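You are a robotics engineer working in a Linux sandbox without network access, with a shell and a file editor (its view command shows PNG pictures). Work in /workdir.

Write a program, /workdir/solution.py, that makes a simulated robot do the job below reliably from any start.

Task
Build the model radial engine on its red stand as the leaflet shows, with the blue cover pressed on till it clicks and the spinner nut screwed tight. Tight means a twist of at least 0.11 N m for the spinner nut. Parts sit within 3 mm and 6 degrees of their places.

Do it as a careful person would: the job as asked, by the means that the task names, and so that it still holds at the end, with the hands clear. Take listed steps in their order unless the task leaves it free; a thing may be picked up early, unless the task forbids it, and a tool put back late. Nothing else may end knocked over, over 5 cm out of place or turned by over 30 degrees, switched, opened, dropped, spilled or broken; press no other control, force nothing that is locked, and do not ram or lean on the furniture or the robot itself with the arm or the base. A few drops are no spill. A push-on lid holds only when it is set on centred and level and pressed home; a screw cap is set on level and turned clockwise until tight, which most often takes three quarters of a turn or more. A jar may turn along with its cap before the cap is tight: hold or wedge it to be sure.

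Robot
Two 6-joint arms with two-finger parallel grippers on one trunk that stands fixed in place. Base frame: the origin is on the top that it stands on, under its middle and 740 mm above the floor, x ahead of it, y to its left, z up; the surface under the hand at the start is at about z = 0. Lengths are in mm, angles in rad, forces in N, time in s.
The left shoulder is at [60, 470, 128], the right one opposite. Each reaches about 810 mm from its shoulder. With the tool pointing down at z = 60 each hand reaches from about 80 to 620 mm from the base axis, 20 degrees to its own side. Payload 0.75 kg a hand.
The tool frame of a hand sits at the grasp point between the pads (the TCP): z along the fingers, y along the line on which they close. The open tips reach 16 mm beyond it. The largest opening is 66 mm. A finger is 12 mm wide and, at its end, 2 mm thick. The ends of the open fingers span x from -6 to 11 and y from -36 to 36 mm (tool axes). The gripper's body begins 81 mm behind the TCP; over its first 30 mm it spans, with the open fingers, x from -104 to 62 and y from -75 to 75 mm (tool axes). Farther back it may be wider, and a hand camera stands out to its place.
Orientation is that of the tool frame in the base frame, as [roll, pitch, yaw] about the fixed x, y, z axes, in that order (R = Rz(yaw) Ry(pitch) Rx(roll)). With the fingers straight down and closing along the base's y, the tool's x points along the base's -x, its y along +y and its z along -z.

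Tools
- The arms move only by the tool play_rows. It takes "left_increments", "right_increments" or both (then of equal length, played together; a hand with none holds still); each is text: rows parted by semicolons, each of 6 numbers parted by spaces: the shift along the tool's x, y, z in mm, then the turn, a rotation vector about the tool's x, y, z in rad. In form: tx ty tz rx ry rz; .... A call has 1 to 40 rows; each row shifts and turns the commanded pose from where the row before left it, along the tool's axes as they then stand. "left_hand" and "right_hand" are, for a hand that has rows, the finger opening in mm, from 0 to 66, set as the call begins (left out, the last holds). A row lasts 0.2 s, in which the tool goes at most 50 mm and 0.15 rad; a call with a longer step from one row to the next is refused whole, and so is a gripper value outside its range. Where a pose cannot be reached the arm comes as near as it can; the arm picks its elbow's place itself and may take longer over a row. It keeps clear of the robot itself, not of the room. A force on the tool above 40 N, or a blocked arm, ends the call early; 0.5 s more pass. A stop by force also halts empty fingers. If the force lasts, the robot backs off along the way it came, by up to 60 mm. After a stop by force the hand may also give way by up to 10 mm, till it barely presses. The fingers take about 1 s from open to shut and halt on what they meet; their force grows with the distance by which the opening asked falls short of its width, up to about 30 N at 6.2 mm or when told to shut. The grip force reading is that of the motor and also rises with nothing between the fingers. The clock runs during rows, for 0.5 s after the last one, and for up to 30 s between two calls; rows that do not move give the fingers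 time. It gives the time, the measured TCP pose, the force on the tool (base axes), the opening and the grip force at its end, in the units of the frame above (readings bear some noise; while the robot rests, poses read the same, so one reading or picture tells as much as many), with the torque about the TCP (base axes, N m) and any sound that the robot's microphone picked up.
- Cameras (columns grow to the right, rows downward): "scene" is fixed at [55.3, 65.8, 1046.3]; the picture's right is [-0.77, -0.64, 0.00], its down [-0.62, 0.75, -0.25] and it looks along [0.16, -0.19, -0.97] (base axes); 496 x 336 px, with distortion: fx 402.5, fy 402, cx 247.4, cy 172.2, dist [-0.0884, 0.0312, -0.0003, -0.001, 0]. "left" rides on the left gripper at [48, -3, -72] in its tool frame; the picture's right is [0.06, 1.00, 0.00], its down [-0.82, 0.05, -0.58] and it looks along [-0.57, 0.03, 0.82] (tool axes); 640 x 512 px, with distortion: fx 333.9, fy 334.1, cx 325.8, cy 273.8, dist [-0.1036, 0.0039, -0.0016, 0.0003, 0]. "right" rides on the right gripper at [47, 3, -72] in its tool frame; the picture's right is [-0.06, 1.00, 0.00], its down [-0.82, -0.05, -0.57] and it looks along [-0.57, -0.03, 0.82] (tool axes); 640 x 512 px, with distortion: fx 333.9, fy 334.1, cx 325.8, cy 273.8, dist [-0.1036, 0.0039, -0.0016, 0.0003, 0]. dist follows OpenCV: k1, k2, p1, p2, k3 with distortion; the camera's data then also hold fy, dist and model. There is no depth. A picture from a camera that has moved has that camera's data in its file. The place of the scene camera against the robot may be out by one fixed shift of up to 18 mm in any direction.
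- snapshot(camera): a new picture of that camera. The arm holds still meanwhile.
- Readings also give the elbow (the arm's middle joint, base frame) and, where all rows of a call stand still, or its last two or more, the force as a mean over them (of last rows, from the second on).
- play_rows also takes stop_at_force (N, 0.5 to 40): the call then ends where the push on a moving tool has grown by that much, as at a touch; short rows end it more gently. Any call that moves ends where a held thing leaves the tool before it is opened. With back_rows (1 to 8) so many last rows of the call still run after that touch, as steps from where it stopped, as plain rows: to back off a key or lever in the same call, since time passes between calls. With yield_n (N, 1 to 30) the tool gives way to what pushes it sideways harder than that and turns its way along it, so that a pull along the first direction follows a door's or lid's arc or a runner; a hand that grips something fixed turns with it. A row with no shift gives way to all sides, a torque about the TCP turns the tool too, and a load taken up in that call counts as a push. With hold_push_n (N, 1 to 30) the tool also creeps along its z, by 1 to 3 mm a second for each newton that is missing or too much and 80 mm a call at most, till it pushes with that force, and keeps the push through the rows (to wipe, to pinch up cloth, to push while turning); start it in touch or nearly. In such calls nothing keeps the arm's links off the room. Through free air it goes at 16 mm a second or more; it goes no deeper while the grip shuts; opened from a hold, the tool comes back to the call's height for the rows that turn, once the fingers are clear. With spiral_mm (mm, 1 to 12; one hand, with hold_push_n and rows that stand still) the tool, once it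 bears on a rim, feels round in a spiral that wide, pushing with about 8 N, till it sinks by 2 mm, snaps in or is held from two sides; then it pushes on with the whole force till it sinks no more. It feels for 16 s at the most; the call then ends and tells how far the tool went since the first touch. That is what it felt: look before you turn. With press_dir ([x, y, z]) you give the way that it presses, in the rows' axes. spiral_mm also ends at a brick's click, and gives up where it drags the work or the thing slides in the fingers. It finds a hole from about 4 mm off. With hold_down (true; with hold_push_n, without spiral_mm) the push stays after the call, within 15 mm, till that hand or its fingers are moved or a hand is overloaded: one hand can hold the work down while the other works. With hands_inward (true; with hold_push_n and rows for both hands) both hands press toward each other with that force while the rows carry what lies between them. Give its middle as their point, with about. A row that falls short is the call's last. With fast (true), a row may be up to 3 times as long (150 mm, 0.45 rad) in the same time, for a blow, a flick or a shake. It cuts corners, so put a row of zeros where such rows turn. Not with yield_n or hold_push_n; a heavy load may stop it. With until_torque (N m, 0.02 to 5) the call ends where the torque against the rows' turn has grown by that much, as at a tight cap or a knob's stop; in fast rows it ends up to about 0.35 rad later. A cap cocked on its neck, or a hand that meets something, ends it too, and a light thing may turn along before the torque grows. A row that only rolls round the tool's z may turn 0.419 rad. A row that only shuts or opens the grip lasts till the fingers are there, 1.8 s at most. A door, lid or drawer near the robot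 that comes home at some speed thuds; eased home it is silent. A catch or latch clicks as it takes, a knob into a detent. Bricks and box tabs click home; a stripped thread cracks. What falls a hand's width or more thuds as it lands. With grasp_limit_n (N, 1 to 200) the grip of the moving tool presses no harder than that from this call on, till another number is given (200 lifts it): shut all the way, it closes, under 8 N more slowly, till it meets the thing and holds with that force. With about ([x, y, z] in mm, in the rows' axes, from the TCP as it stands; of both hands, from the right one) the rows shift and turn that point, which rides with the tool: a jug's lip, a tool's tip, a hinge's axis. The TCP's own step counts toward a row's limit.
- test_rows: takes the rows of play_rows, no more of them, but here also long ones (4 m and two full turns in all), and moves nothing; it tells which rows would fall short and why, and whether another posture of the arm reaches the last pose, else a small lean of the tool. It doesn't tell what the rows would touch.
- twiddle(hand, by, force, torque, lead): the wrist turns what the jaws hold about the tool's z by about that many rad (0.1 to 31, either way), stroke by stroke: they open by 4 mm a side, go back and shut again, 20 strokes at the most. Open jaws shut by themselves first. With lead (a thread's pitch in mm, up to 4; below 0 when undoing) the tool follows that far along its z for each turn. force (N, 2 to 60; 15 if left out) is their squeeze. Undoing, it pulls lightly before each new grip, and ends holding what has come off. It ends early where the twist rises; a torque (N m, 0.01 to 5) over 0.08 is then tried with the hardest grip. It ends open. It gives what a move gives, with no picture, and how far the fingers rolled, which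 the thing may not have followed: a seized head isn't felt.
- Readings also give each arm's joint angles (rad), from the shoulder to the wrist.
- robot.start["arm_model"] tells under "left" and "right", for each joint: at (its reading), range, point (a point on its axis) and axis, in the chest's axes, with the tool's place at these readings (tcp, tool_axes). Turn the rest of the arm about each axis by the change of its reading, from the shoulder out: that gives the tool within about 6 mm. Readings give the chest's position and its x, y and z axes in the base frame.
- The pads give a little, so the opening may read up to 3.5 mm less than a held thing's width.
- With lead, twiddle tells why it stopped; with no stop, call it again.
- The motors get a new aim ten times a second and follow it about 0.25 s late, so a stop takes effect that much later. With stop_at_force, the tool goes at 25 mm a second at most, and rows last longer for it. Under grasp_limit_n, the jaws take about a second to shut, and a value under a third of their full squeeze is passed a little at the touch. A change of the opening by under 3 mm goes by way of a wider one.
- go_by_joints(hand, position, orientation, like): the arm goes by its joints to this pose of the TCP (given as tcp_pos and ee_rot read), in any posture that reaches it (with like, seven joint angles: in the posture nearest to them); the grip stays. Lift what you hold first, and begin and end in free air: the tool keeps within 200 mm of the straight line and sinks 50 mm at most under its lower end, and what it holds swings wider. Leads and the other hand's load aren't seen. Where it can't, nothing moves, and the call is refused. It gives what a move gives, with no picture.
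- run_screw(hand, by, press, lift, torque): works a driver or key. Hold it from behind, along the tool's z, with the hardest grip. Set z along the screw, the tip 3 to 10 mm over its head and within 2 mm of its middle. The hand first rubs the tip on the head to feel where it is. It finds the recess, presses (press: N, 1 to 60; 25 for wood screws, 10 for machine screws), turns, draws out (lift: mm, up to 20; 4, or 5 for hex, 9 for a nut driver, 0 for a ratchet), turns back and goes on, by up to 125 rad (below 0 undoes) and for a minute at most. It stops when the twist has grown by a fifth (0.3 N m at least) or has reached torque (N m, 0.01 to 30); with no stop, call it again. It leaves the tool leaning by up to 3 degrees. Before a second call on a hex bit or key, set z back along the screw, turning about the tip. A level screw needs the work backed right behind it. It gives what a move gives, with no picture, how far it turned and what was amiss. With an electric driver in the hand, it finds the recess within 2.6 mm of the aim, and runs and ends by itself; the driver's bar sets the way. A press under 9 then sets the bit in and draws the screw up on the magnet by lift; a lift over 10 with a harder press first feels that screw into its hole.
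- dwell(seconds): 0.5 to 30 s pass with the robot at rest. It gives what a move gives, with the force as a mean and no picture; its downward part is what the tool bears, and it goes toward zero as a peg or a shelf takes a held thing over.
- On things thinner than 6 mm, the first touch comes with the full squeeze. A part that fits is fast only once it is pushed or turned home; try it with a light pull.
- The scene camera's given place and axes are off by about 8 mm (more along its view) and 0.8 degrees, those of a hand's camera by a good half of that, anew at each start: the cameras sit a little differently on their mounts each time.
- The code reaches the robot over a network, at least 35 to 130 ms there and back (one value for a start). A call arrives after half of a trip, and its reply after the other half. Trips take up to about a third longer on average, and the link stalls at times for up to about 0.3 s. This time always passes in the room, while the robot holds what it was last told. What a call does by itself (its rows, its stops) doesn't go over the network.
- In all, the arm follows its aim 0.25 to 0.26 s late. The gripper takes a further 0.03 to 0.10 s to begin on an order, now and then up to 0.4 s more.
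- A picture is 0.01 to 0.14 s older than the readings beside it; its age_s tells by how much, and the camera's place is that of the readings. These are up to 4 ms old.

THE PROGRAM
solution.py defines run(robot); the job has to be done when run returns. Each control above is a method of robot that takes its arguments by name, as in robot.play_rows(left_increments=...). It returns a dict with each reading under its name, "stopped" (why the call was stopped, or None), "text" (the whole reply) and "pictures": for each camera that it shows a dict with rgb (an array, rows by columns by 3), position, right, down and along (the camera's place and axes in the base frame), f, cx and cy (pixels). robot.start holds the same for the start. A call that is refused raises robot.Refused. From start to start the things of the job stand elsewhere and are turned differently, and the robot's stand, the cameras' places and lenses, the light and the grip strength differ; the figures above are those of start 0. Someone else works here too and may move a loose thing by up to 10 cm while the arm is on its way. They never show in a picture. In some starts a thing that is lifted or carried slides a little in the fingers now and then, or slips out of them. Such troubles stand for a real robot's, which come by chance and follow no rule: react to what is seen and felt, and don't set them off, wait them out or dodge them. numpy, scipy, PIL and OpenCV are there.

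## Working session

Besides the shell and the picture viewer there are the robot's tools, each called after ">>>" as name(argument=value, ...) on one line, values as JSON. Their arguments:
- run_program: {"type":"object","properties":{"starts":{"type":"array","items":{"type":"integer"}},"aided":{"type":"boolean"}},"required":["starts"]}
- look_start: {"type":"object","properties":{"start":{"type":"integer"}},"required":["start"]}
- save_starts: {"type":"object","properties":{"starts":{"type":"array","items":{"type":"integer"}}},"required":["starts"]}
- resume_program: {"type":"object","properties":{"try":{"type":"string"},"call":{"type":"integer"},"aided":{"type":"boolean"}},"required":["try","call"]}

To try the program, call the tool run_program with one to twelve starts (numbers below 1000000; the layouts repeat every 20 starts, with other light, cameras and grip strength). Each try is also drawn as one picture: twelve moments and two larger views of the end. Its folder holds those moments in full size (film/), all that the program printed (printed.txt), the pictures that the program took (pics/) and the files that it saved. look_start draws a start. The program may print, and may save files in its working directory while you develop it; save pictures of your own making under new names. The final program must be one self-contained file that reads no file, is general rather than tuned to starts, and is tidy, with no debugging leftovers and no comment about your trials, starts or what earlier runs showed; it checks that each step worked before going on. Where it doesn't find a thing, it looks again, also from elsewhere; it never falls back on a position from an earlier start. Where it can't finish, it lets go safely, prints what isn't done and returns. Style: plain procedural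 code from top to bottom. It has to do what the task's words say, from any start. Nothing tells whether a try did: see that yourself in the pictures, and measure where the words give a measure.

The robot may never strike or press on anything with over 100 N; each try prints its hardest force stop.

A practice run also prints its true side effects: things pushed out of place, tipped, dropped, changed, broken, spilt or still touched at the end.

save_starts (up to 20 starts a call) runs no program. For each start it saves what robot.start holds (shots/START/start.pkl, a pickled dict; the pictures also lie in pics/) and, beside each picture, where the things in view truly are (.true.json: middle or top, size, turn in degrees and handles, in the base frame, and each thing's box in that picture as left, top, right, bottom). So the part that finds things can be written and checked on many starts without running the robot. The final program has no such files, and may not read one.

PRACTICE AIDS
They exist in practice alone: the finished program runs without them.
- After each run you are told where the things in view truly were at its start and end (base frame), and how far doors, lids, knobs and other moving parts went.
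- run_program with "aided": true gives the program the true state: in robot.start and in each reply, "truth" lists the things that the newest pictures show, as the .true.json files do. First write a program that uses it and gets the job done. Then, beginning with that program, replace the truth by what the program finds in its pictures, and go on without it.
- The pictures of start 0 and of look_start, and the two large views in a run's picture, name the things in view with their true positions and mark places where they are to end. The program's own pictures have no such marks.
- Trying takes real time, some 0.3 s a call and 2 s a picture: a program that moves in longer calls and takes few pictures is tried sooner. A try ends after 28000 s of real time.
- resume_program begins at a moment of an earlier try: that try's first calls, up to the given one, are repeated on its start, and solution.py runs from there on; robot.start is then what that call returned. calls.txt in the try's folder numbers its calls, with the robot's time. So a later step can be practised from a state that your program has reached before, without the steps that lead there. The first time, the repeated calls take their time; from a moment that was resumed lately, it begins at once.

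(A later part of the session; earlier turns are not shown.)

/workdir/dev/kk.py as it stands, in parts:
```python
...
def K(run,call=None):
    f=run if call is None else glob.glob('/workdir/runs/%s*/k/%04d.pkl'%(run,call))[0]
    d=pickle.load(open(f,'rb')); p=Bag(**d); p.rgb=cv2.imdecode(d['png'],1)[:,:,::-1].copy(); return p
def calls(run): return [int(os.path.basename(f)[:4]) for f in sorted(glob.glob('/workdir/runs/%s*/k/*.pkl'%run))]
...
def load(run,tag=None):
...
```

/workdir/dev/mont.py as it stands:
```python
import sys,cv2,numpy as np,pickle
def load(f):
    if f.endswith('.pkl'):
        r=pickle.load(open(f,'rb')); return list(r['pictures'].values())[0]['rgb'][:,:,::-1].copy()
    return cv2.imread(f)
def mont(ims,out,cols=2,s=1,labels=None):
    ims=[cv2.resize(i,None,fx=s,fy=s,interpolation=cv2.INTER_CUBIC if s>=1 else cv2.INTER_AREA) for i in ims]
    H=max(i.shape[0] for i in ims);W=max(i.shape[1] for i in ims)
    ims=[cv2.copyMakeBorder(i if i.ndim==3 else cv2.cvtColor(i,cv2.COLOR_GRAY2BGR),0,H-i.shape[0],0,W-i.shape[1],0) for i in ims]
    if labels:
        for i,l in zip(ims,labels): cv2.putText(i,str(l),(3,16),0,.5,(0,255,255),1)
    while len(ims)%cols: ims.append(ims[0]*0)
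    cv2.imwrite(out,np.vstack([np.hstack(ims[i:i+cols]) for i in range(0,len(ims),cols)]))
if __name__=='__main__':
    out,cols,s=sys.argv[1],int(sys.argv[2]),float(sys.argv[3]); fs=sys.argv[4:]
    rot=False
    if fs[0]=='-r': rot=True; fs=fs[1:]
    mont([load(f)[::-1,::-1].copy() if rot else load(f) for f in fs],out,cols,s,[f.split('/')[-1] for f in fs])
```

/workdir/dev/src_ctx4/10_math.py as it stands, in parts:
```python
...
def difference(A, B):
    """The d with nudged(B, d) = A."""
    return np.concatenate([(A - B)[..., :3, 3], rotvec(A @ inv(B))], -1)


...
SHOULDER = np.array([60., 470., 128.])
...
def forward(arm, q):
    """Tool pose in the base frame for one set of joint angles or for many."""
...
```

```bash
cd /workdir; cat > /tmp/g.py <<'E'
from kk import *
run='013_start41'
log,aims=pickle.load(open('/workdir/runs/%s/log.pkl'%run,'rb'))
Q={(c,n):q for c,t,n,ctl,tag,q,f,w,s in log}
for c in calls(run)[14:75:2]:
    p=K(run,c); side=1 if p.arm=='left' else -1; arm=Bag(shoulder=SHOULDER*[1,side,1])
    if (c-1,p.arm) in Q:
        q=Q[c-1,p.arm]; d=difference(forward(arm,p.q),forward(arm,q))
        print(c,p.arm,'dq mrad',((p.q-q)*1e3).round(1),'d',d[:3], 'q',q)
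E
./py /tmp/g.py
```

```text
34 right dq mrad [ 7.3 -5.4  5.5 -0.2  1.2  7.3] d [-3.32  0.83  0.53] q [ 0.76  0.17  1.91  0.01  0.9  -1.51]
42 right dq mrad [ 5.3 -9.3 14.8  0.1 -5.8  5. ] d [-3.56 -0.2   0.25] q [ 1.01  0.55  1.02  0.01  1.39 -1.82]
53 right dq mrad [ 6.  -5.5  8.5 -0.6 -2.7  6.3] d [-3.58  0.33  0.3 ] q [ 0.98  0.57  1.37  0.11  0.94 -1.88]
61 left dq mrad [ 4.7  0.3 -0.3  2.3  0.5  3.9] d [0.71 1.23 0.04] q [-0.56 -0.18  2.38  0.09  1.1   1.75]
71 left dq mrad [ 0.5 -0.6  1.4  0.7 -0.2  0. ] d [ 0.13  0.47 -0.1 ] q [-0.85  0.64  1.05 -0.04  1.3  -0.8 ]
80 left dq mrad [-0.4 -1.2  2.2  0.3 -1.8  0.1] d [-0.21  0.03 -0.  ] q [-0.84  0.65  1.1  -0.06  1.25 -0.79]
87 left dq mrad [ 1.1 -3.6  3.  -1.8  0.1  3.6] d [-0.36  0.83  0.2 ] q [-1.21 -0.12  2.33  0.08  1.06  0.1 ]
95 left dq mrad [ 1.1  0.6 -1.7  0.7  0.4 -0.2] d [0.75 0.25 0.17] q [-0.8   0.6   1.13 -0.1   1.41 -1.66]
106 left dq mrad [ 1.5  2.  -3.3 -0.1  1.   3. ] d [ 0.95  0.07 -0.05] q [-0.81  0.6   1.19 -0.09  1.33 -1.65]
113 left dq mrad [ 4.8 -4.1  4.7 -0.7  0.4  4.5] d [ 0.7   1.98 -0.18] q [-1.24 -0.17  2.35  0.11  0.76  1.62]
124 left dq mrad [ 0.  -4.5  8.7 -1.4 -3.5 -0.5] d [-0.77  0.73 -0.24] q [-1.02  0.74  0.89  0.25  1.38 -0.09]
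135 left dq mrad [-1.  -5.7 11.4  1.5 -5.7 -3.3] d [-0.87  0.79 -0.22] q [-1.03  0.76  0.92  0.26  1.34 -0.1 ]
142 left dq mrad [ 2.9  2.  -4.6  0.3  3.7  3. ] d [1.27 0.51 0.44] q [-0.59  0.13  1.96 -0.07  0.93 -2.21]
151 left dq mrad [ 2.5  0.8 -1.5  0.4  0.7  3.3] d [1.16 0.6  0.04] q [-0.88  0.37  1.52 -0.03  1.1  -2.58]
157 left dq mrad [ 2.2  1.9 -3.8  2.   2.9  0.3] d [1.39 0.5  0.18] q [-0.88  0.38  1.54 -0.03  1.05 -2.57]
168 left dq mrad [ 2.4  0.8 -0.7  1.2  0.2  1.6] d [ 1.15  0.77 -0.18] q [-0.88  0.39  1.56 -0.05  1.03 -2.56]
175 left dq mrad [ 2.9  0.3 -1.4  1.   1.2  1.8] d [1.28 0.85 0.25] q [-0.85  0.29  1.61 -0.09  1.02 -2.55]
184 left dq mrad [ 2.5  0.7 -1.7  0.4  1.4  2.4] d [1.1  0.64 0.14] q [-0.89  0.36  1.53 -0.    1.08 -2.63]
195 left dq mrad [ 2.   0.8 -1.4  0.3  1.3  2.4] d [0.87 0.52 0.04] q [-0.89  0.37  1.55 -0.    1.04 -2.63]
202 left dq mrad [ 1.8  1.9 -4.5  1.6  4.5  2.3] d [1.12 0.41 0.35] q [-0.89  0.38  1.55 -0.02  1.05 -2.61]
208 left dq mrad [ 2.7  0.5 -1.3  0.5  1.4  2.2] d [1.12 0.8  0.1 ] q [-0.9   0.41  1.5   0.02  1.11 -2.65]
215 left dq mrad [ 0.4 -2.4  3.4  0.7  0.  -0.2] d [-0.54  0.81  0.11] q [-0.68  0.41  1.54  0.22  1.08  0.52]
224 left dq mrad [ 1.3 -5.9 11.3 -1.1 -4.3  0.4] d [-0.38  1.67 -0.33] q [-1.07  0.66  1.04  0.2   1.31  0.72]
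235 left dq mrad [ 1.2 -4.4  8.8 -1.3 -3.8  2. ] d [-0.26  1.27 -0.34] q [-1.07  0.67  1.06  0.21  1.28  0.72]
247 left dq mrad [ 1.3 -5.3 10.1 -0.5 -3.5  1.2] d [-0.22  1.65 -0.21] q [-1.07  0.68  1.05  0.2   1.29  0.73]
254 left dq mrad [ 3.8 -0.3 -0.3 -0.4  1.9  3.1] d [0.97 1.34 0.12] q [-0.87  0.17  1.93  0.27  0.79  2.43]
266 left dq mrad [ 3.3 -2.6  3.3 -0.8 -0.9  2.6] d [0.85 1.43 0.21] q [-1.07  0.33  1.6   0.23  0.99  2.49]
277 left dq mrad [ 3.1 -2.6  2.5 -1.   1.4  4. ] d [0.72 1.59 0.34] q [-1.07  0.34  1.63  0.24  0.93  2.49]
289 left dq mrad [ 3.4 -1.9  2.4 -1.7  0.   4. ] d [0.81 1.37 0.08] q [-1.08  0.34  1.63  0.27  0.93  2.47]
298 left dq mrad [ 3.7 -2.9  4.9 -2.  -2.3  4.9] d [ 0.72  1.63 -0.16] q [-1.07  0.36  1.61  0.23  0.96  2.49]
306 left dq mrad [ 3.4  3.6 -5.2 -0.5  2.1  4.6] d [ 1.39  0.99 -0.11] q [-0.29  0.3   1.74  0.06  1.08 -2.69]
```

```bash
cd /workdir; wc -l src/*; cat build.sh; ls runs | tail -20
```

```text
  152 src/10_math.py
  182 src/15_shapes.py
  193 src/20_motion.py
   89 src/25_world.py
  182 src/30_camera.py
   95 src/40_fit.py
  171 src/50_find.py
  188 src/55_survey.py
  198 src/60_plan.py
  225 src/70_handle.py
   36 src/80_start.py
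   23 src/90_run.py
   65 src/dbg.py
 1799 total
#!/bin/bash
# build.sh main.py ... -> debug build with those files; build.sh final -> clean build
cd /workdir/src
if [ "$1" = final ]; then cat [0-9]*.py | grep -v '# DBG' > ../solution.py
else cat [0-9]*.py dbg.py "$@" > ../solution.py; fi
python3 -m py_compile ../solution.py && wc -l ../solution.py
006_start14
007_start16
008_start16
009_start16
010_start20
010_start23
011_start21
011_start22
011_start24
011_start25
011_start29
011_start32
011_start33
011_start35
011_start36
011_start38
012_start16
013_start41
013_start52
013_start56
```

```bash
cd /workdir; cat src/10_math.py src/15_shapes.py
```

```text
from types import SimpleNamespace as Bag

import cv2
import numpy as np
from scipy.ndimage import map_coordinates
from scipy.optimize import least_squares
from scipy.spatial import ConvexHull
from scipy.spatial.transform import Rotation

DEG = np.pi / 180
UP = np.array([0., 0., 1.])
S = Bag()
RANDOM = np.random.default_rng(0)


class Trouble(Exception):
    """A step did not work out."""


# ---------------------------------------------------------------- poses (4 x 4, mm)

def pose(R=np.eye(3), p=(0, 0, 0)):
    T = np.zeros(np.broadcast_shapes(np.shape(R)[:-2], np.shape(p)[:-1]) + (4, 4))
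    T[..., :3, :3], T[..., :3, 3], T[..., 3, 3] = R, p, 1
    return T


def shift(x=0., y=0., z=0.):
    return pose(p=(x, y, z))


def turn(x=0., y=0., z=0.):
    return pose(cv2.Rodrigues(np.array([x, y, z], float))[0])


def inv(T):
    R = np.swapaxes(T[..., :3, :3], -1, -2)
    return pose(R, -(R @ T[..., :3, 3:])[..., 0])


def rotvec(R):
    return Rotation.from_matrix(R[..., :3, :3]).as_rotvec()


def apply(T, X):
    """Points moved by one pose, or a row of points for each of many poses."""
    return np.asarray(X, float) @ np.swapaxes(T[..., :3, :3], -1, -2) + (T[:3, 3] if T.ndim == 2 else T[..., None, :3, 3])


def nudged(T, d):
    """T shifted by d[:3] and turned about its own origin by d[3:], both in outer axes."""
    return pose(Rotation.from_rotvec(d[..., 3:]).as_matrix() @ T[..., :3, :3], T[..., :3, 3] + d[..., :3])


def difference(A, B):
    """The d with nudged(B, d) = A."""
    return np.concatenate([(A - B)[..., :3, 3], rotvec(A @ inv(B))], -1)


def norm(v):
    return np.linalg.norm(v, axis=-1)


def unit(v):
    return v / np.maximum(norm(v), 1e-9)[..., None]


def wrap(a, period=2 * np.pi):
    return (a + period / 2) % period - period / 2


def heading(T):
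    return np.arctan2(T[..., 1, 0], T[..., 0, 0])


def tilt(T):
    return np.arccos(np.clip(T[..., 2, 2], -1, 1))


def circle(radius, z, n=24):
    a = np.arange(n) * 2 * np.pi / n
    return np.c_[radius * np.cos(a), radius * np.sin(a), np.full(n, float(z))]


def upright(yaw=0., lean=0.):
    """Tool pointing down with its camera looking towards yaw; lean > 0 makes the view steeper."""
    return turn(z=yaw) @ turn(y=np.pi + lean)


# ---------------------------------------------------------------- arm kinematics

SHOULDER = np.array([60., 470., 128.])
UPPER, CRANK, FOREARM, TOOL = 300., 59.5, 300., 199.75
LOWEST = np.array([-2.95, -1.7, .42, -2.9, .25, -2.95])
HIGHEST = np.array([2.95, 1.15, 2.9, 2.9, 2.13, 2.95])


def hinge(angle, i, j):
    R = np.zeros(np.shape(angle) + (3, 3)) + np.eye(3)
    R[..., i, i] = R[..., j, j] = np.cos(angle)
    R[..., j, i], R[..., i, j] = np.sin(angle), -np.sin(angle)
    return R


def forward(arm, q):
    """Tool pose in the base frame for one set of joint angles or for many."""
    q = np.moveaxis(np.asarray(q, float), -1, 0)
    R = hinge(q[0], 0, 1) @ hinge(q[1], 2, 0)
    p = arm.shoulder + R @ [CRANK, 0, UPPER]
    R = R @ hinge(q[2], 2, 0)
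    p = p + R[..., 2] * FOREARM
    R = R @ hinge(q[3], 0, 1) @ hinge(q[4], 2, 0) @ hinge(q[5], 0, 1)
    return pose(R, p + R[..., 2] * TOOL)


def inverse(arm, T):
    """Joint angles for tool poses in the base frame; a stretched arm where they are too far."""
    x, y, z = np.moveaxis(T[..., :3, 3] - T[..., :3, 2] * TOOL - arm.shoulder, -1, 0)
    upper, crank = np.hypot(UPPER, CRANK), np.arctan2(CRANK, UPPER)
    bend = np.arccos(np.clip((x * x + y * y + z * z - upper ** 2 - FOREARM ** 2) / (2 * upper * FOREARM), -1, 1))
    waist, elbow = np.arctan2(y, x), bend + crank
    lift = np.arctan2(np.hypot(x, y), z) - crank - np.arctan2(FOREARM * np.sin(bend), upper + FOREARM * np.cos(bend))
    M = np.swapaxes(hinge(waist, 0, 1) @ hinge(lift + elbow, 2, 0), -1, -2) @ T[..., :3, :3]
    return np.stack([waist, lift, elbow, np.arctan2(M[..., 1, 2], M[..., 0, 2]),
                     np.arccos(np.clip(M[..., 2, 2], -1, 1)), np.arctan2(M[..., 2, 1], -M[..., 2, 0])], -1)


def stretch(q):
    """Horizontal distance from shoulder to wrist, in metres."""
    q = np.asarray(q)
    return (UPPER * np.sin(q[..., 1]) + CRANK * np.cos(q[..., 1])
            + FOREARM * np.sin(q[..., 1] + q[..., 2])) / 1000


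def joint_errors(arm, q):
    """What the true joint angles have beyond their readings."""
    return arm.zero + arm.drift + np.multiply.outer(stretch(q) - .45, [0, arm.flex, 0, 0, 0, 0])


def tool_at(arm, q=None):
    """True tool pose in the work frame, whose origin lies under the middle of the stand."""
    q = arm.q if q is None else np.asarray(q)
    return arm.base @ forward(arm, q + joint_errors(arm, q))


def joints_for(arm, T):
    q = inverse(arm, inv(arm.base) @ T)
    return q - joint_errors(arm, q - arm.zero)


def in_range(q):
    return np.all((q >= LOWEST) & (q <= HIGHEST), -1)


# ---------------------------------------------------------------- shapes

SECTOR = 2 * np.pi / 7
SHAFT_TOP = 135.
FAR = 14.


def solid(corners, triangles, distance, paint, T=np.eye(4)):
    """A piece of a shape: its mesh, wound outwards, its signed distance and its colour."""
    return Bag(corners=apply(T, corners), triangles=np.array(triangles), paint=paint,
               distance=lambda X: distance(apply(inv(T), X)))


def hull(corners, paint, T=np.eye(4)):
    corners = np.array(corners, float)
    convex = ConvexHull(corners)
    planes, triangles = convex.equations, convex.simplices
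    a, b, c = corners[triangles.T]
    inwards = np.sum(np.cross(b - a, c - a) * planes[:, :3], 1) < 0
    triangles = np.where(inwards[:, None], triangles[:, ::-1], triangles)
    return solid(corners, triangles, lambda X: (X @ planes[:, :3].T + planes[:, 3]).max(-1), paint, T)


def prism(outline, low, high, paint, T=np.eye(4)):
    return hull([(x, y, z) for x, y, *_ in outline for z in (low, high)], paint, T)


def box(xs, ys, zs, paint, T=np.eye(4)):
    return prism([(x, y) for x in xs for y in ys], *zs, paint, T)


def lathe(profile, paint, T=np.eye(4)):
    """A body turned about z; its profile of (r, z) runs anticlockwise."""
    a = np.array(profile, float)
    b = np.roll(a, -1, 0)
    n = int(np.clip(12 * np.sqrt(a[:, 0].max()), 16, 80))
    i, j = [m.ravel() for m in np.mgrid[:len(a), :n]]
    quads = np.c_[i * n + j, i * n + (j + 1) % n, (i + 1) % len(a) * n + (j + 1) % n, (i + 1) % len(a) * n + j]

    def distance(X):
        p = np.stack([np.hypot(X[..., 0], X[..., 1]) + 1e-6, X[..., 2]], -1)
        nearest, inside = np.inf, False
        for c, d in zip(a, b - a):
            e = p - c
            if c[0] or d[0]:
                nearest = np.minimum(nearest, norm(e - np.clip(e @ d / (d @ d), 0, 1)[..., None] * d))
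            inside = inside ^ (((e[..., 1] >= 0) != (e[..., 1] >= d[1])) & ((e[..., 0] * d[1] - e[..., 1] * d[0]) * d[1] < 0))
        return np.where(inside, -nearest, nearest)

    return solid(np.vstack([circle(r, z, n) for r, z in a]), np.vstack([quads[:, :3], quads[:, [0, 2, 3]]]), distance, paint, T)


def tube(inner, outer, low, high, paint, T=np.eye(4)):
    return lathe([(inner, low), (outer, low), (outer, high), (inner, high)], paint, T)


def rod(a, b, radius, paint):
    d = np.array(b, float) - a
    return tube(0, radius, 0, norm(d), paint, shift(*a) @ turn(z=np.arctan2(d[1], d[0])) @ turn(y=np.arccos(unit(d)[2])))


def spread(weights, count):
    """count indices, spread evenly over the weights, and how far into its own weight each one lies."""
    total = np.cumsum(weights)
    at = (np.arange(count) + .5) * total[-1] / count
    index = np.searchsorted(total, at)
    return index, (total[index] - at) / weights[index]


def skin_and_edges(piece, density):
    """Points on the faces (point, normal) and on the edges (point, direction, both faces' normals)."""
    a, b, c = piece.corners[piece.triangles.T]
    area = norm(np.cross(b - a, c - a)) / 2
    normals, real = unit(np.cross(b - a, c - a)), np.nonzero(area > 1e-6)[0]
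    i, u = spread(area, int(area.sum() * density) + 8)
    u, v = np.sqrt(u)[:, None], (np.arange(len(i)) * .618034 % 1)[:, None]
    skin = np.stack([a[i] + u * ((1 - v) * (b - a)[i] + v * (c - a)[i]), normals[i]], 1)
    owner = {(t[k], t[k - 1]): f for f, t in zip(real, piece.triangles[real].tolist()) for k in range(3)}
    m, n, f, g = np.array([(m, n, f, owner[n, m]) for (m, n), f in owner.items()
                           if m < n and (n, m) in owner and normals[f] @ normals[owner[n, m]] < .9999]).T
    d = piece.corners[n] - piece.corners[m]
    i, u = spread(norm(d), int(norm(d).sum() * np.sqrt(density)) + 8)
    return skin, np.stack([piece.corners[m[i]] + u[:, None] * d[i], unit(d[i]), normals[f[i]], normals[g[i]]], 1)


def shape(pieces, density=.6, headings=1, **facts):
    """Pieces joined: points on the faces and edges that lie bare, and a grid of signed distances."""
    corners = np.vstack([p.corners for p in pieces])
    low = np.floor(corners.min(0) - FAR)
    field = np.full(np.int32(corners.max(0) + FAR + 2 - low), FAR, np.float32)
    for p in pieces:
        cells = tuple(slice(int(a), int(b)) for a, b in zip(p.corners.min(0) - FAR - low, p.corners.max(0) + FAR + 1 - low))
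        field[cells] = np.minimum(field[cells], p.distance(np.moveaxis(np.mgrid[cells], 0, -1) + low))

    skins, edges, paints = [], [], []
    for piece in pieces:
        def bare(X):
            return np.min([p.distance(X) for p in pieces if p is not piece] + [np.ones(len(X))], 0) > .02

        skin, edge = skin_and_edges(piece, density)
        X, _, a, b = np.moveaxis(edge, 1, 0)
        X, aside = X + .1 * unit(a + b), .3 * unit(a - b) * (np.sum(a * b, 1) < .9)[:, None]
        skins.append(skin[bare(skin[:, 0] + .3 * skin[:, 1])])
        edges.append(edge[bare(X + aside) & bare(X - aside)])
        paints += [piece.paint] * len(skins[-1])
    skin, normals = np.moveaxis(np.vstack(skins), 1, 0)
    return Bag(field=field, low=low, skin=skin, normals=normals, paints=np.array(paints), edges=np.vstack(edges),
               corners=corners[ConvexHull(corners).vertices], radius=norm(corners).max(), middle=(corners.min(0) + corners.max(0)) / 2,
               headings=headings, **facts)


def distance_to(kind, X):
    """Signed distance from points in a shape's own frame to that shape, FAR at the most."""
    return map_coordinates(kind.field, np.moveaxis(X - kind.low, -1, 0), order=1, cval=FAR)


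def cylinder_pieces():
    pieces = [box((-28.6, -24.4), (-8, 8), (-9, 8.8), 'steel'), box((-24.6, -17.9), (-5.1, 5.1), (-9, 8.8), 'steel'),
              tube(0, 11.5, -18.1, 10.6, 'black', turn(y=np.pi / 2)), box((10.6, 22.4), (-12.2, 12.2), (-12, 11.6), 'steel')]
    for s in (-1, 1):
        pieces += [box((18.9, 28), (4 * s, 10.5 * s), (5.6, 16), 'black'), rod((-17.7, 3 * s, 13.4), (21, 7.5 * s, 15), .8, 'steel')]
    return pieces


def crankcase_pieces():
    pieces = [lathe([(0, 11), (70, 11), (70, 20), (67, 23), (0, 23)], 'red'), tube(0, 33, 43, 48, 'steel'), tube(0, 20, 23, 43, 'black'),
              prism(circle(24.3 / np.cos(SECTOR / 2), 0, 7), 47, 67, 'steel', turn(z=SECTOR / 2)),
              tube(0, 5, 66, 106, 'steel'), tube(0, 3, 105, SHAFT_TOP, 'steel')]
    for k in range(7):
        pieces.append(prism([(24, 9), (31.9, 9), (29.8, 14.4), (26.9, 19.3), (22, 13.1)], 47, 67, 'steel', turn(z=k * SECTOR)))
        pieces += [box((30, 32.5), (6 * s, 9.2 * s), (47, 67), 'steel', turn(z=k * SECTOR)) for s in (-1, 1)]
    for k in (.5, 2.5, 4.5, 5.5):
        pieces += [box((43, 63), (-4, 4), (22, 33), 'black', turn(z=k * SECTOR)), box((43, 50), (-4, 4), (22, 44), 'black', turn(z=k * SECTOR))]
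    return pieces


def propeller_pieces():
    stations = [(10, 7, 4.5, 30), (35, 9, 3.5, 28), (70, 13, 2.5, 20), (105, 11, 1.8, 14), (126, 6, 1.2, 11), (134, 1, .6, 10)]
    sections = [apply(shift(x, 0, 6) @ turn(x=pitch * DEG) @ turn(y=np.pi / 2), circle(1, 0, 12) * [thick, wide, 0])
                for x, wide, thick, pitch in stations]
    return [tube(3.3, 12.5, 0, 12, 'wood')] + [hull(np.vstack(pair), 'wood', turn(z=a)) for pair in zip(sections, sections[1:]) for a in (0, np.pi)]


def make_kinds():
    """The kit. Round parts have their origin in the middle of their underside."""
    level, flipped = [np.eye(4)], [turn(x=np.pi)]
    on_side = [turn(z=a * DEG) @ turn(y=np.pi / 2) for a in range(0, 360, 30)]
    rolls = [[turn(z=a) @ turn(x=roll * DEG) for a in (0, np.pi)] for roll in (0, 90, -90, 180)]
    cover = [(5.3, 0), (31.9, 0), (31.9, 6.8), (15.9, 7), (15.9, 18.6), (14.9, 19.6), (5.3, 19.6)]
    housing = [(5.2, 0), (16.4, 0), (16.1, 5), (15, 10), (12.8, 14.5), (10.1, 18), (5.2, 18)]
    nut = [(0, 0), (12.8, 0), (12.8, 10.2), (11.3, 10.2), (10.8, 13), (9.2, 17.5), (5.5, 21.8), (2, 23.7), (0, 24)]
    kinds = Bag(
        fingertips=shape([hull((FINGER[:2].reshape(-1, 3) + [0, 33, 0]) * [1, side, 1], 'black') for side in (-1, 1)], name='fingertips'),
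        crankcase=shape(crankcase_pieces(), .4, name='crankcase'),
        exhaust=shape([lathe(circle(5, 0, 20)[:, :2] + [56.5, 5], 'copper')], .3, name='exhaust ring', lies=level, odd_lies=[]),
        cylinder=shape(cylinder_pieces(), name='finned cylinder', headings=12, lies=sum(rolls[:3], []),
                       odd_lies=rolls[3] + [turn(z=a * DEG) @ turn(y=-np.pi / 2) for a in range(0, 360, 30)]),
        cover=shape([lathe(cover, 'blue')], name='blue cover', lies=level, odd_lies=flipped),
        ignition=shape([tube(16.9, 22.4, 0, 9.5, 'brass')], name='ignition ring', lies=level, odd_lies=[]),
        housing=shape([lathe(housing, 'steel')], name='gear housing', lies=level, odd_lies=flipped + on_side),
        propeller=shape(propeller_pieces(), .3, name='wooden propeller', headings=45, lies=level, odd_lies=[]),
        spacer=shape([tube(3.9, 11.4, 0, 8, 'black')], name='hub spacer', lies=level, odd_lies=on_side[:6]),
        nut=shape([lathe(nut, 'brass')], name='spinner nut', lies=level, odd_lies=on_side))
    kinds.housing.paints[np.abs(kinds.housing.normals[:, 2]) < .9] = 'shiny'
    return kinds


FINGERTIP = np.array([3.1, 0, 16])
FINGER = np.array([[(x, y, z) for x in xs for y in ys] for xs, ys, z in (
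    ((-1.9, 8.1), (.2, 1.8), 16), ((-9.3, 13.5), (1.8, 11.4), -9), ((-24, 24), (4, 28), -50), ((-30, 30), (5, 40), -81))], float)


def make_hand():
    """Points on a finger, and on the gripper's body and the wrist, in tool axes."""
    tip, root = hull(FINGER[:2].reshape(-1, 3), ''), hull(FINGER[1:].reshape(-1, 3), '')
    finger = [skin_and_edges(piece, density)[which][:, 0]
              for piece, which, density in ((tip, 0, .1), (tip, 1, .3), (root, 0, .012), (root, 1, .02))]
    body = [box((-45, 30), (-75, 75), (-111, -81), ''), box((30, 64), (-22, 22), (-110, -68), ''),
            box((-120, -45), (-32, 32), (-145, -92), ''), box((-45, 45), (-40, 40), (-240, -111), '')]
    return np.vstack(finger), np.vstack([points[:, 0] for piece in body for points in skin_and_edges(piece, .004)])
```

```bash
cd /workdir; cat src/20_motion.py src/25_world.py
```

```text
# ---------------------------------------------------------------- moving

OPEN = 66.
STIFFNESS = np.array([43, 265, 227, 10, 37, 10]) * 1e3  # N mm a radian


def call(control, **args):
    reply = getattr(S.robot, control)(**args)
    take_readings(reply)
    return reply


def read_pose(reply, name):
    return pose(Rotation.from_euler('xyz', reply[name + '_ee_rot']).as_matrix(), reply[name + '_tcp_pos'])


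def take_readings(reply):
    for arm in S.arms:
        if arm.name + '_tcp_pos' in reply:
            arm.q = inverse(arm, read_pose(reply, arm.name))
            arm.width = reply[arm.name + '_grip_width']
            arm.squeeze = reply[arm.name + '_finger_force']
    if any(sound in str(reply.get('heard')) for sound in ('snap', 'click')):
        S.clicks += 1


def friction_band(arm, q):
    """Reading minus command at which each joint starts to move up (row 0) or down (row 1)."""
    load = stretch(q)
    return arm.band + 1e-3 * np.array([[-2.5, -11 + 30 * load, -3, -3, -3.5, -4],
                                       [2.5, 8 + 62 * load, 17, 3, 3.5, 4]])


def lag_for(arm, q, motion):
    """The lag of joints that move by motion; the middle of the band for those that hardly do."""
    low, high = friction_band(arm, q)
    return (low + high) / 2 - np.clip(motion / 1.2e-3, -1, 1) * (high - low) / 2


def learn_friction(arm, way):
    """After a slow move in free air each joint that went up or down lags by the edge of its band."""
    band, lag = friction_band(arm, arm.q), arm.q - arm.aim
    for row, sign in enumerate((1, -1)):
        surprise = np.clip(lag - band[row], -.008, .008)
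        arm.band[row] += .35 * surprise * ((way == sign) | (surprise * sign < 0))
    arm.band += np.outer([-.5, .5], np.maximum(.002 - np.diff(friction_band(arm, arm.q), axis=0)[0], 0))


def as_text(rows):
    return '; '.join(' '.join('%.5f' % v for v in row) for row in rows)


def play(arm, aims, grip=None, rest=0, **options):
    """Command the joint angles in aims, a row each. False if the robot cut that short."""
    if not len(aims):
        aims, rest = [arm.aim], rest - 1
    aims = np.array(list(aims) + [aims[-1]] * rest)
    for first in range(0, len(aims), 40):
        part = aims[first:first + 40]
        T = forward(arm, np.vstack([arm.aim, part]))
        steps = [inv(a) @ b for a, b in zip(T, T[1:])]
        args = {arm.name + '_increments': as_text(np.r_[s[:3, 3], rotvec(s)] for s in steps)}
        if grip is not None and first == 0:
            args[arm.name + '_hand'] = arm.grip = float(np.clip(grip, 0, OPEN))
        reply = call('play_rows', **args, **options)
        arm.aim = last = part[-1]
        if reply['stopped'] or any('out of reach' in key for key in reply):
            dbg('CUT', reply['stopped'], [(k, v) for k, v in reply.items() if 'out of reach' in k])  # DBG
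            lose_aim(arm)
        if arm.load and arm.width < arm.load.gap - 7:
            raise Trouble('the %s slipped out of the fingers' % arm.load.kind.name)
        if arm.aim is not last:
            return False
    return True


def lose_aim(arm):
    """The robot has changed its command by itself: go on from where the tool stands."""
    arm.aim, arm.aim_known = arm.q.copy(), False


def renew_aim(arm, q=None):
    """In free air: set the command absolutely, to q or to where the arm stands."""
    q = arm.q if q is None else q
    aim = np.clip(q - lag_for(arm, q, 0), LOWEST - .08, HIGHEST + .06)
    T = forward(arm, aim)
    like = np.insert(aim * [-arm.side, 1, 1, -arm.side, 1, -arm.side], 2, 0)
    try:
        reply = call('go_by_joints', hand=arm.name, position=T[:3, 3].tolist(), like=like.tolist(),
                     orientation=Rotation.from_matrix(T[:3, :3]).as_euler('xyz').tolist())
    except S.robot.Refused:
        return
    if reply['stopped']:
        lose_aim(arm)
    else:
        arm.aim, arm.aim_known = aim, True


def between(arm, a, b, step=36., swing=.125):
    """Joint angles from a to b, close enough together to be a row each."""
    for n in range(1, 200):
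        path = np.linspace(a, b, n + 1)
        T = forward(arm, path)
        if (norm(np.diff(T[:, :3, 3], axis=0)).max() <= step
                and norm(rotvec(np.swapaxes(T[:-1], 1, 2) @ T[1:])).max() <= swing):
            return list(path[1:])


def follow(arm, path, grip=None, rest=0, **options):
    """Go through joint angles, leading each joint by its friction."""
    ahead = np.diff(np.vstack([arm.q, path]), axis=0)
    ahead = ahead + np.vstack([ahead[1:], ahead[-1:]])
    aims = []
    for q, motion in zip(path, ahead):
        aims += between(arm, aims[-1] if aims else arm.aim, q - lag_for(arm, q, motion), 49, .148)
    return play(arm, aims, grip, rest, **options)


def glide(arm, T, step=10., grip=None, rest=1, free=True):
    """Move the tool along a straight line, step mm a row."""
    start, before = tool_at(arm), arm.q
    d = difference(T, start)
    n = int(max(norm(d[:3]) / step, norm(d[3:]) / .08)) + 1
    path = [joints_for(arm, nudged(start, d * (i + 1) / n)) for i in range(n)]
    path = np.clip(path, LOWEST - [.08, .08, .12, .08, .1, .08], HIGHEST + .05)
    done = follow(arm, path, grip, rest)
    if done and free and n > 2:
        last = path[-1] - path[-3]
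        learn_friction(arm, np.sign(last) * (np.abs(last) > .005) * ((arm.q - before) * np.sign(last) > .005))
    return done


def jacobian(arm, point=(0, 0, 0)):
    """How a point of the tool shifts and turns with each joint."""
    T = tool_at(arm, arm.q + np.vstack([np.zeros(6), 1e-5 * np.eye(6)])) @ shift(*point)
    return np.array([difference(moved, T[0]) for moved in T[1:]]).T * 1e5


def inch(arm, motion, rest=2, free=True):
    """Move some joints a little, and take the pull off the others so that they stay."""
    before, way = arm.q, np.sign(motion)
    lead, lag = lag_for(arm, before, motion), arm.q - arm.aim
    lead = np.where((lag - lead) * motion < 0, np.clip(lag, lead - .006, lead + .006), lead)
    done = play(arm, between(arm, arm.aim, before + motion - lead), rest=rest)
    if done and free:
        learn_friction(arm, way * ((arm.q - before) * way > .003))
    return done


def settle(arm, T, across=.4, along=1.2, angle=1.2 * DEG, point=(0, 0, 0), tries=7):
    """Bring a point of the tool to where T puts it, by the wrist if that will do: it sticks least."""
    scale = np.r_[1, 1, .5, 25, 25, 25]
    for attempt in range(tries + 1):
        miss = difference(T @ shift(*point), tool_at(arm) @ shift(*point))
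        if norm(miss[:2]) < across and abs(miss[2]) < along and norm(miss[3:]) < angle:
            S.settles.append(attempt)  # DBG
            return True
        if attempt == tries:
            break
        J = jacobian(arm, point)
        if abs(miss[2]) < .8 * along:
            miss[2] = 0
        for joints in ([3, 4, 5], [1, 3, 4, 5], [0, 1, 3, 4, 5], [1, 2, 3, 4, 5], range(6)):
            motion = np.zeros(6)
            motion[joints] = np.linalg.lstsq((J * scale[:, None])[:, joints], miss * scale, rcond=None)[0]
            left = miss - J @ motion
            if norm(left[:2]) < .6 * across and abs(left[2]) < .6 * along and norm(left[3:]) < .8 * angle:
                break
        if not inch(arm, np.clip(motion, -.12, .12)):
            break
    dbg('unsettled', miss[:3], miss[3:] / DEG)  # DBG
    return False


def plunge(arm, T, point=(0, 0, 0), step=2.5):
    """A short way down or up to T by the shoulder, while the wrist keeps a point of the tool on its line."""
    joints, motion = [1, 3, 4, 5], np.zeros(6)
    miss = difference(T @ shift(*point), tool_at(arm) @ shift(*point))
    motion[joints] = np.linalg.solve(jacobian(arm, point)[[0, 1, 2, 5]][:, joints], miss[[0, 1, 2, 5]])
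    return follow(arm, arm.q + np.outer(np.linspace(0, 1, int(abs(miss[2]) / step) + 2)[1:], np.clip(motion, -.1, .1)), rest=2)


def set_grip(arm, width, rest=3, **options):
    play(arm, [], width, rest, **options)


def bear_down(arm, force, point=(0, 0, 0), rest=2):
    """Press a point of the tool down with about this many newtons, by the shoulder; the other joints only stand firm."""
    torque = jacobian(arm, point)[2] * -force
    aim = arm.q - lag_for(arm, arm.q, np.array([0, .01, 0, 0, 0, 0]) * (force > 0)) + torque / STIFFNESS * [0, 1, 1, 1, 1, 0]
    return play(arm, np.linspace(arm.aim, aim, 3)[1:], rest=rest)


# ---------------------------------------------------------------- keeping clear

MAT = 11.
BOARD = np.array([[-178., -280.], [102., 280.]])
LEAFLET_FOOT, LEAFLET_SPAN, LEAFLET_LEAN = 118., 225., 26 * DEG
POLE_RADIUS = 48.


def off_board(X):
    """Signed distance from the board's outline."""
    d = np.abs(X[..., :2] - BOARD.mean(0)) - np.diff(BOARD, axis=0)[0] / 2
    return norm(np.maximum(d, 0)) + np.minimum(d.max(-1), 0)


def above_ground(X):
    out, up = off_board(X), X[..., 2] - MAT
    return np.minimum(X[..., 2], np.where((out > 0) & (up > 0), np.hypot(out, up), np.maximum(out, up)))


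def off_furniture(X, stand):
    """Distance from the leaflet behind the board, the robot's pole and the arms' bases."""
    x, y, z = np.moveaxis(X, -1, 0)
    leaflet = np.maximum((LEAFLET_FOOT - x) * np.cos(LEAFLET_LEAN) + z * np.sin(LEAFLET_LEAN), np.abs(y) - LEAFLET_SPAN)
    pole = np.hypot(x + stand[0], y + stand[1]) - POLE_RADIUS + np.clip(z - 50, 0, 12)
    r = np.hypot(x + stand[0] - SHOULDER[0], np.abs(y + stand[1]) - SHOULDER[1])
    return np.minimum.reduce([leaflet, pole, np.maximum(r - 102, z - 20), np.maximum(r - 62, z - 175)])


def off_things(X, but=()):
    """Distance from points to the nearest thing that isn't in a hand."""
    d = np.full(X.shape[:-1], FAR)
    for thing in S.things:
        if thing.pose is not None and not thing.held and not any(thing is other for other in but):
            near = norm(X - thing.pose[:3, 3]) < thing.kind.radius + FAR
            if near.any():
                d[near] = np.minimum(d[near], distance_to(thing.kind, apply(inv(thing.pose), X[near])))
    return d


def fingers(width):
    one = S.finger + [0, width / 2, 0]
    return np.vstack([one, one * [1, -1, 1]])


def clearance(arm, T, width, load=None, but=()):
    """Least distance of the hand and its load from everything, for each tool pose in T. The ground counts as nearer, for its pegs."""
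    points = [fingers(width), S.body]
    if load:
        points.append(apply(load.in_hand, load.kind.skin[::len(load.kind.skin) // 300 + 1]))
    X = apply(T, np.vstack(points))
    height = above_ground(X)
    return np.minimum.reduce([height, 3 + height / 4, off_furniture(X, arm.stand), off_things(X, but)]).min(-1)


def within_reach(arm, T, q):
    return in_range(q) & (q[..., 2] > .6) & (np.abs(q[..., 5]) < 2.75) & ((T[..., 1, 3] + arm.stand[1]) * arm.side > -190)


def route(arm, goal, width):
    """Joint angles to goal, arched as high as it takes to stay clear; None if no arch does."""
    ends = clearance(arm, tool_at(arm, [arm.q, goal]), width, arm.load)
    rises = sorted(((a, b) for a in (0, .05, .11, .2, .35) for b in (0, .05, .11, .2, .35)), key=sum)
    for first, last in rises:
        stops = [arm.q, arm.q - [0, first, 0, 0, 0, 0], goal - [0, last, 0, 0, 0, 0], goal]
        path = np.array([q for a, b in zip(stops, stops[1:]) for q in between(arm, a, b, 12, .1)])
        T = tool_at(arm, path)
        moved = np.r_[0, np.cumsum(norm(np.diff(apply(T, [(0, 0, 16), (-80, 0, -90)]), axis=0)).max(1))]
        margin = np.minimum(12, np.minimum(ends[0] - 1.5 + .2 * moved, ends[1] - 1.5 + .2 * (moved[-1] - moved)))
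        if all(np.all(clearance(arm, T[k::4], width, arm.load) >= margin[k::4]) for k in range(min(4, len(T)))):
            return stops
    return None


def travel(arm, goal, grip=None):
    """Go through free air to the joint angles of goal."""
    for attempt in range(3):
        if not arm.aim_known:
            renew_aim(arm)
        width = arm.width if grip is None else max(grip, arm.width)
        stops = route(arm, goal, width)
        if stops is None:
            raise Trouble('no free way for the %s hand' % arm.name)
        pace = (22., .1) if arm.load else (36., .125)
        path = [q for a, b in zip(stops, stops[1:]) if np.any(a != b) for q in between(arm, a, b, *pace)]
        if follow(arm, path or [goal], grip, 2):
            return
    raise Trouble('the %s arm was stopped on its way' % arm.name)
```

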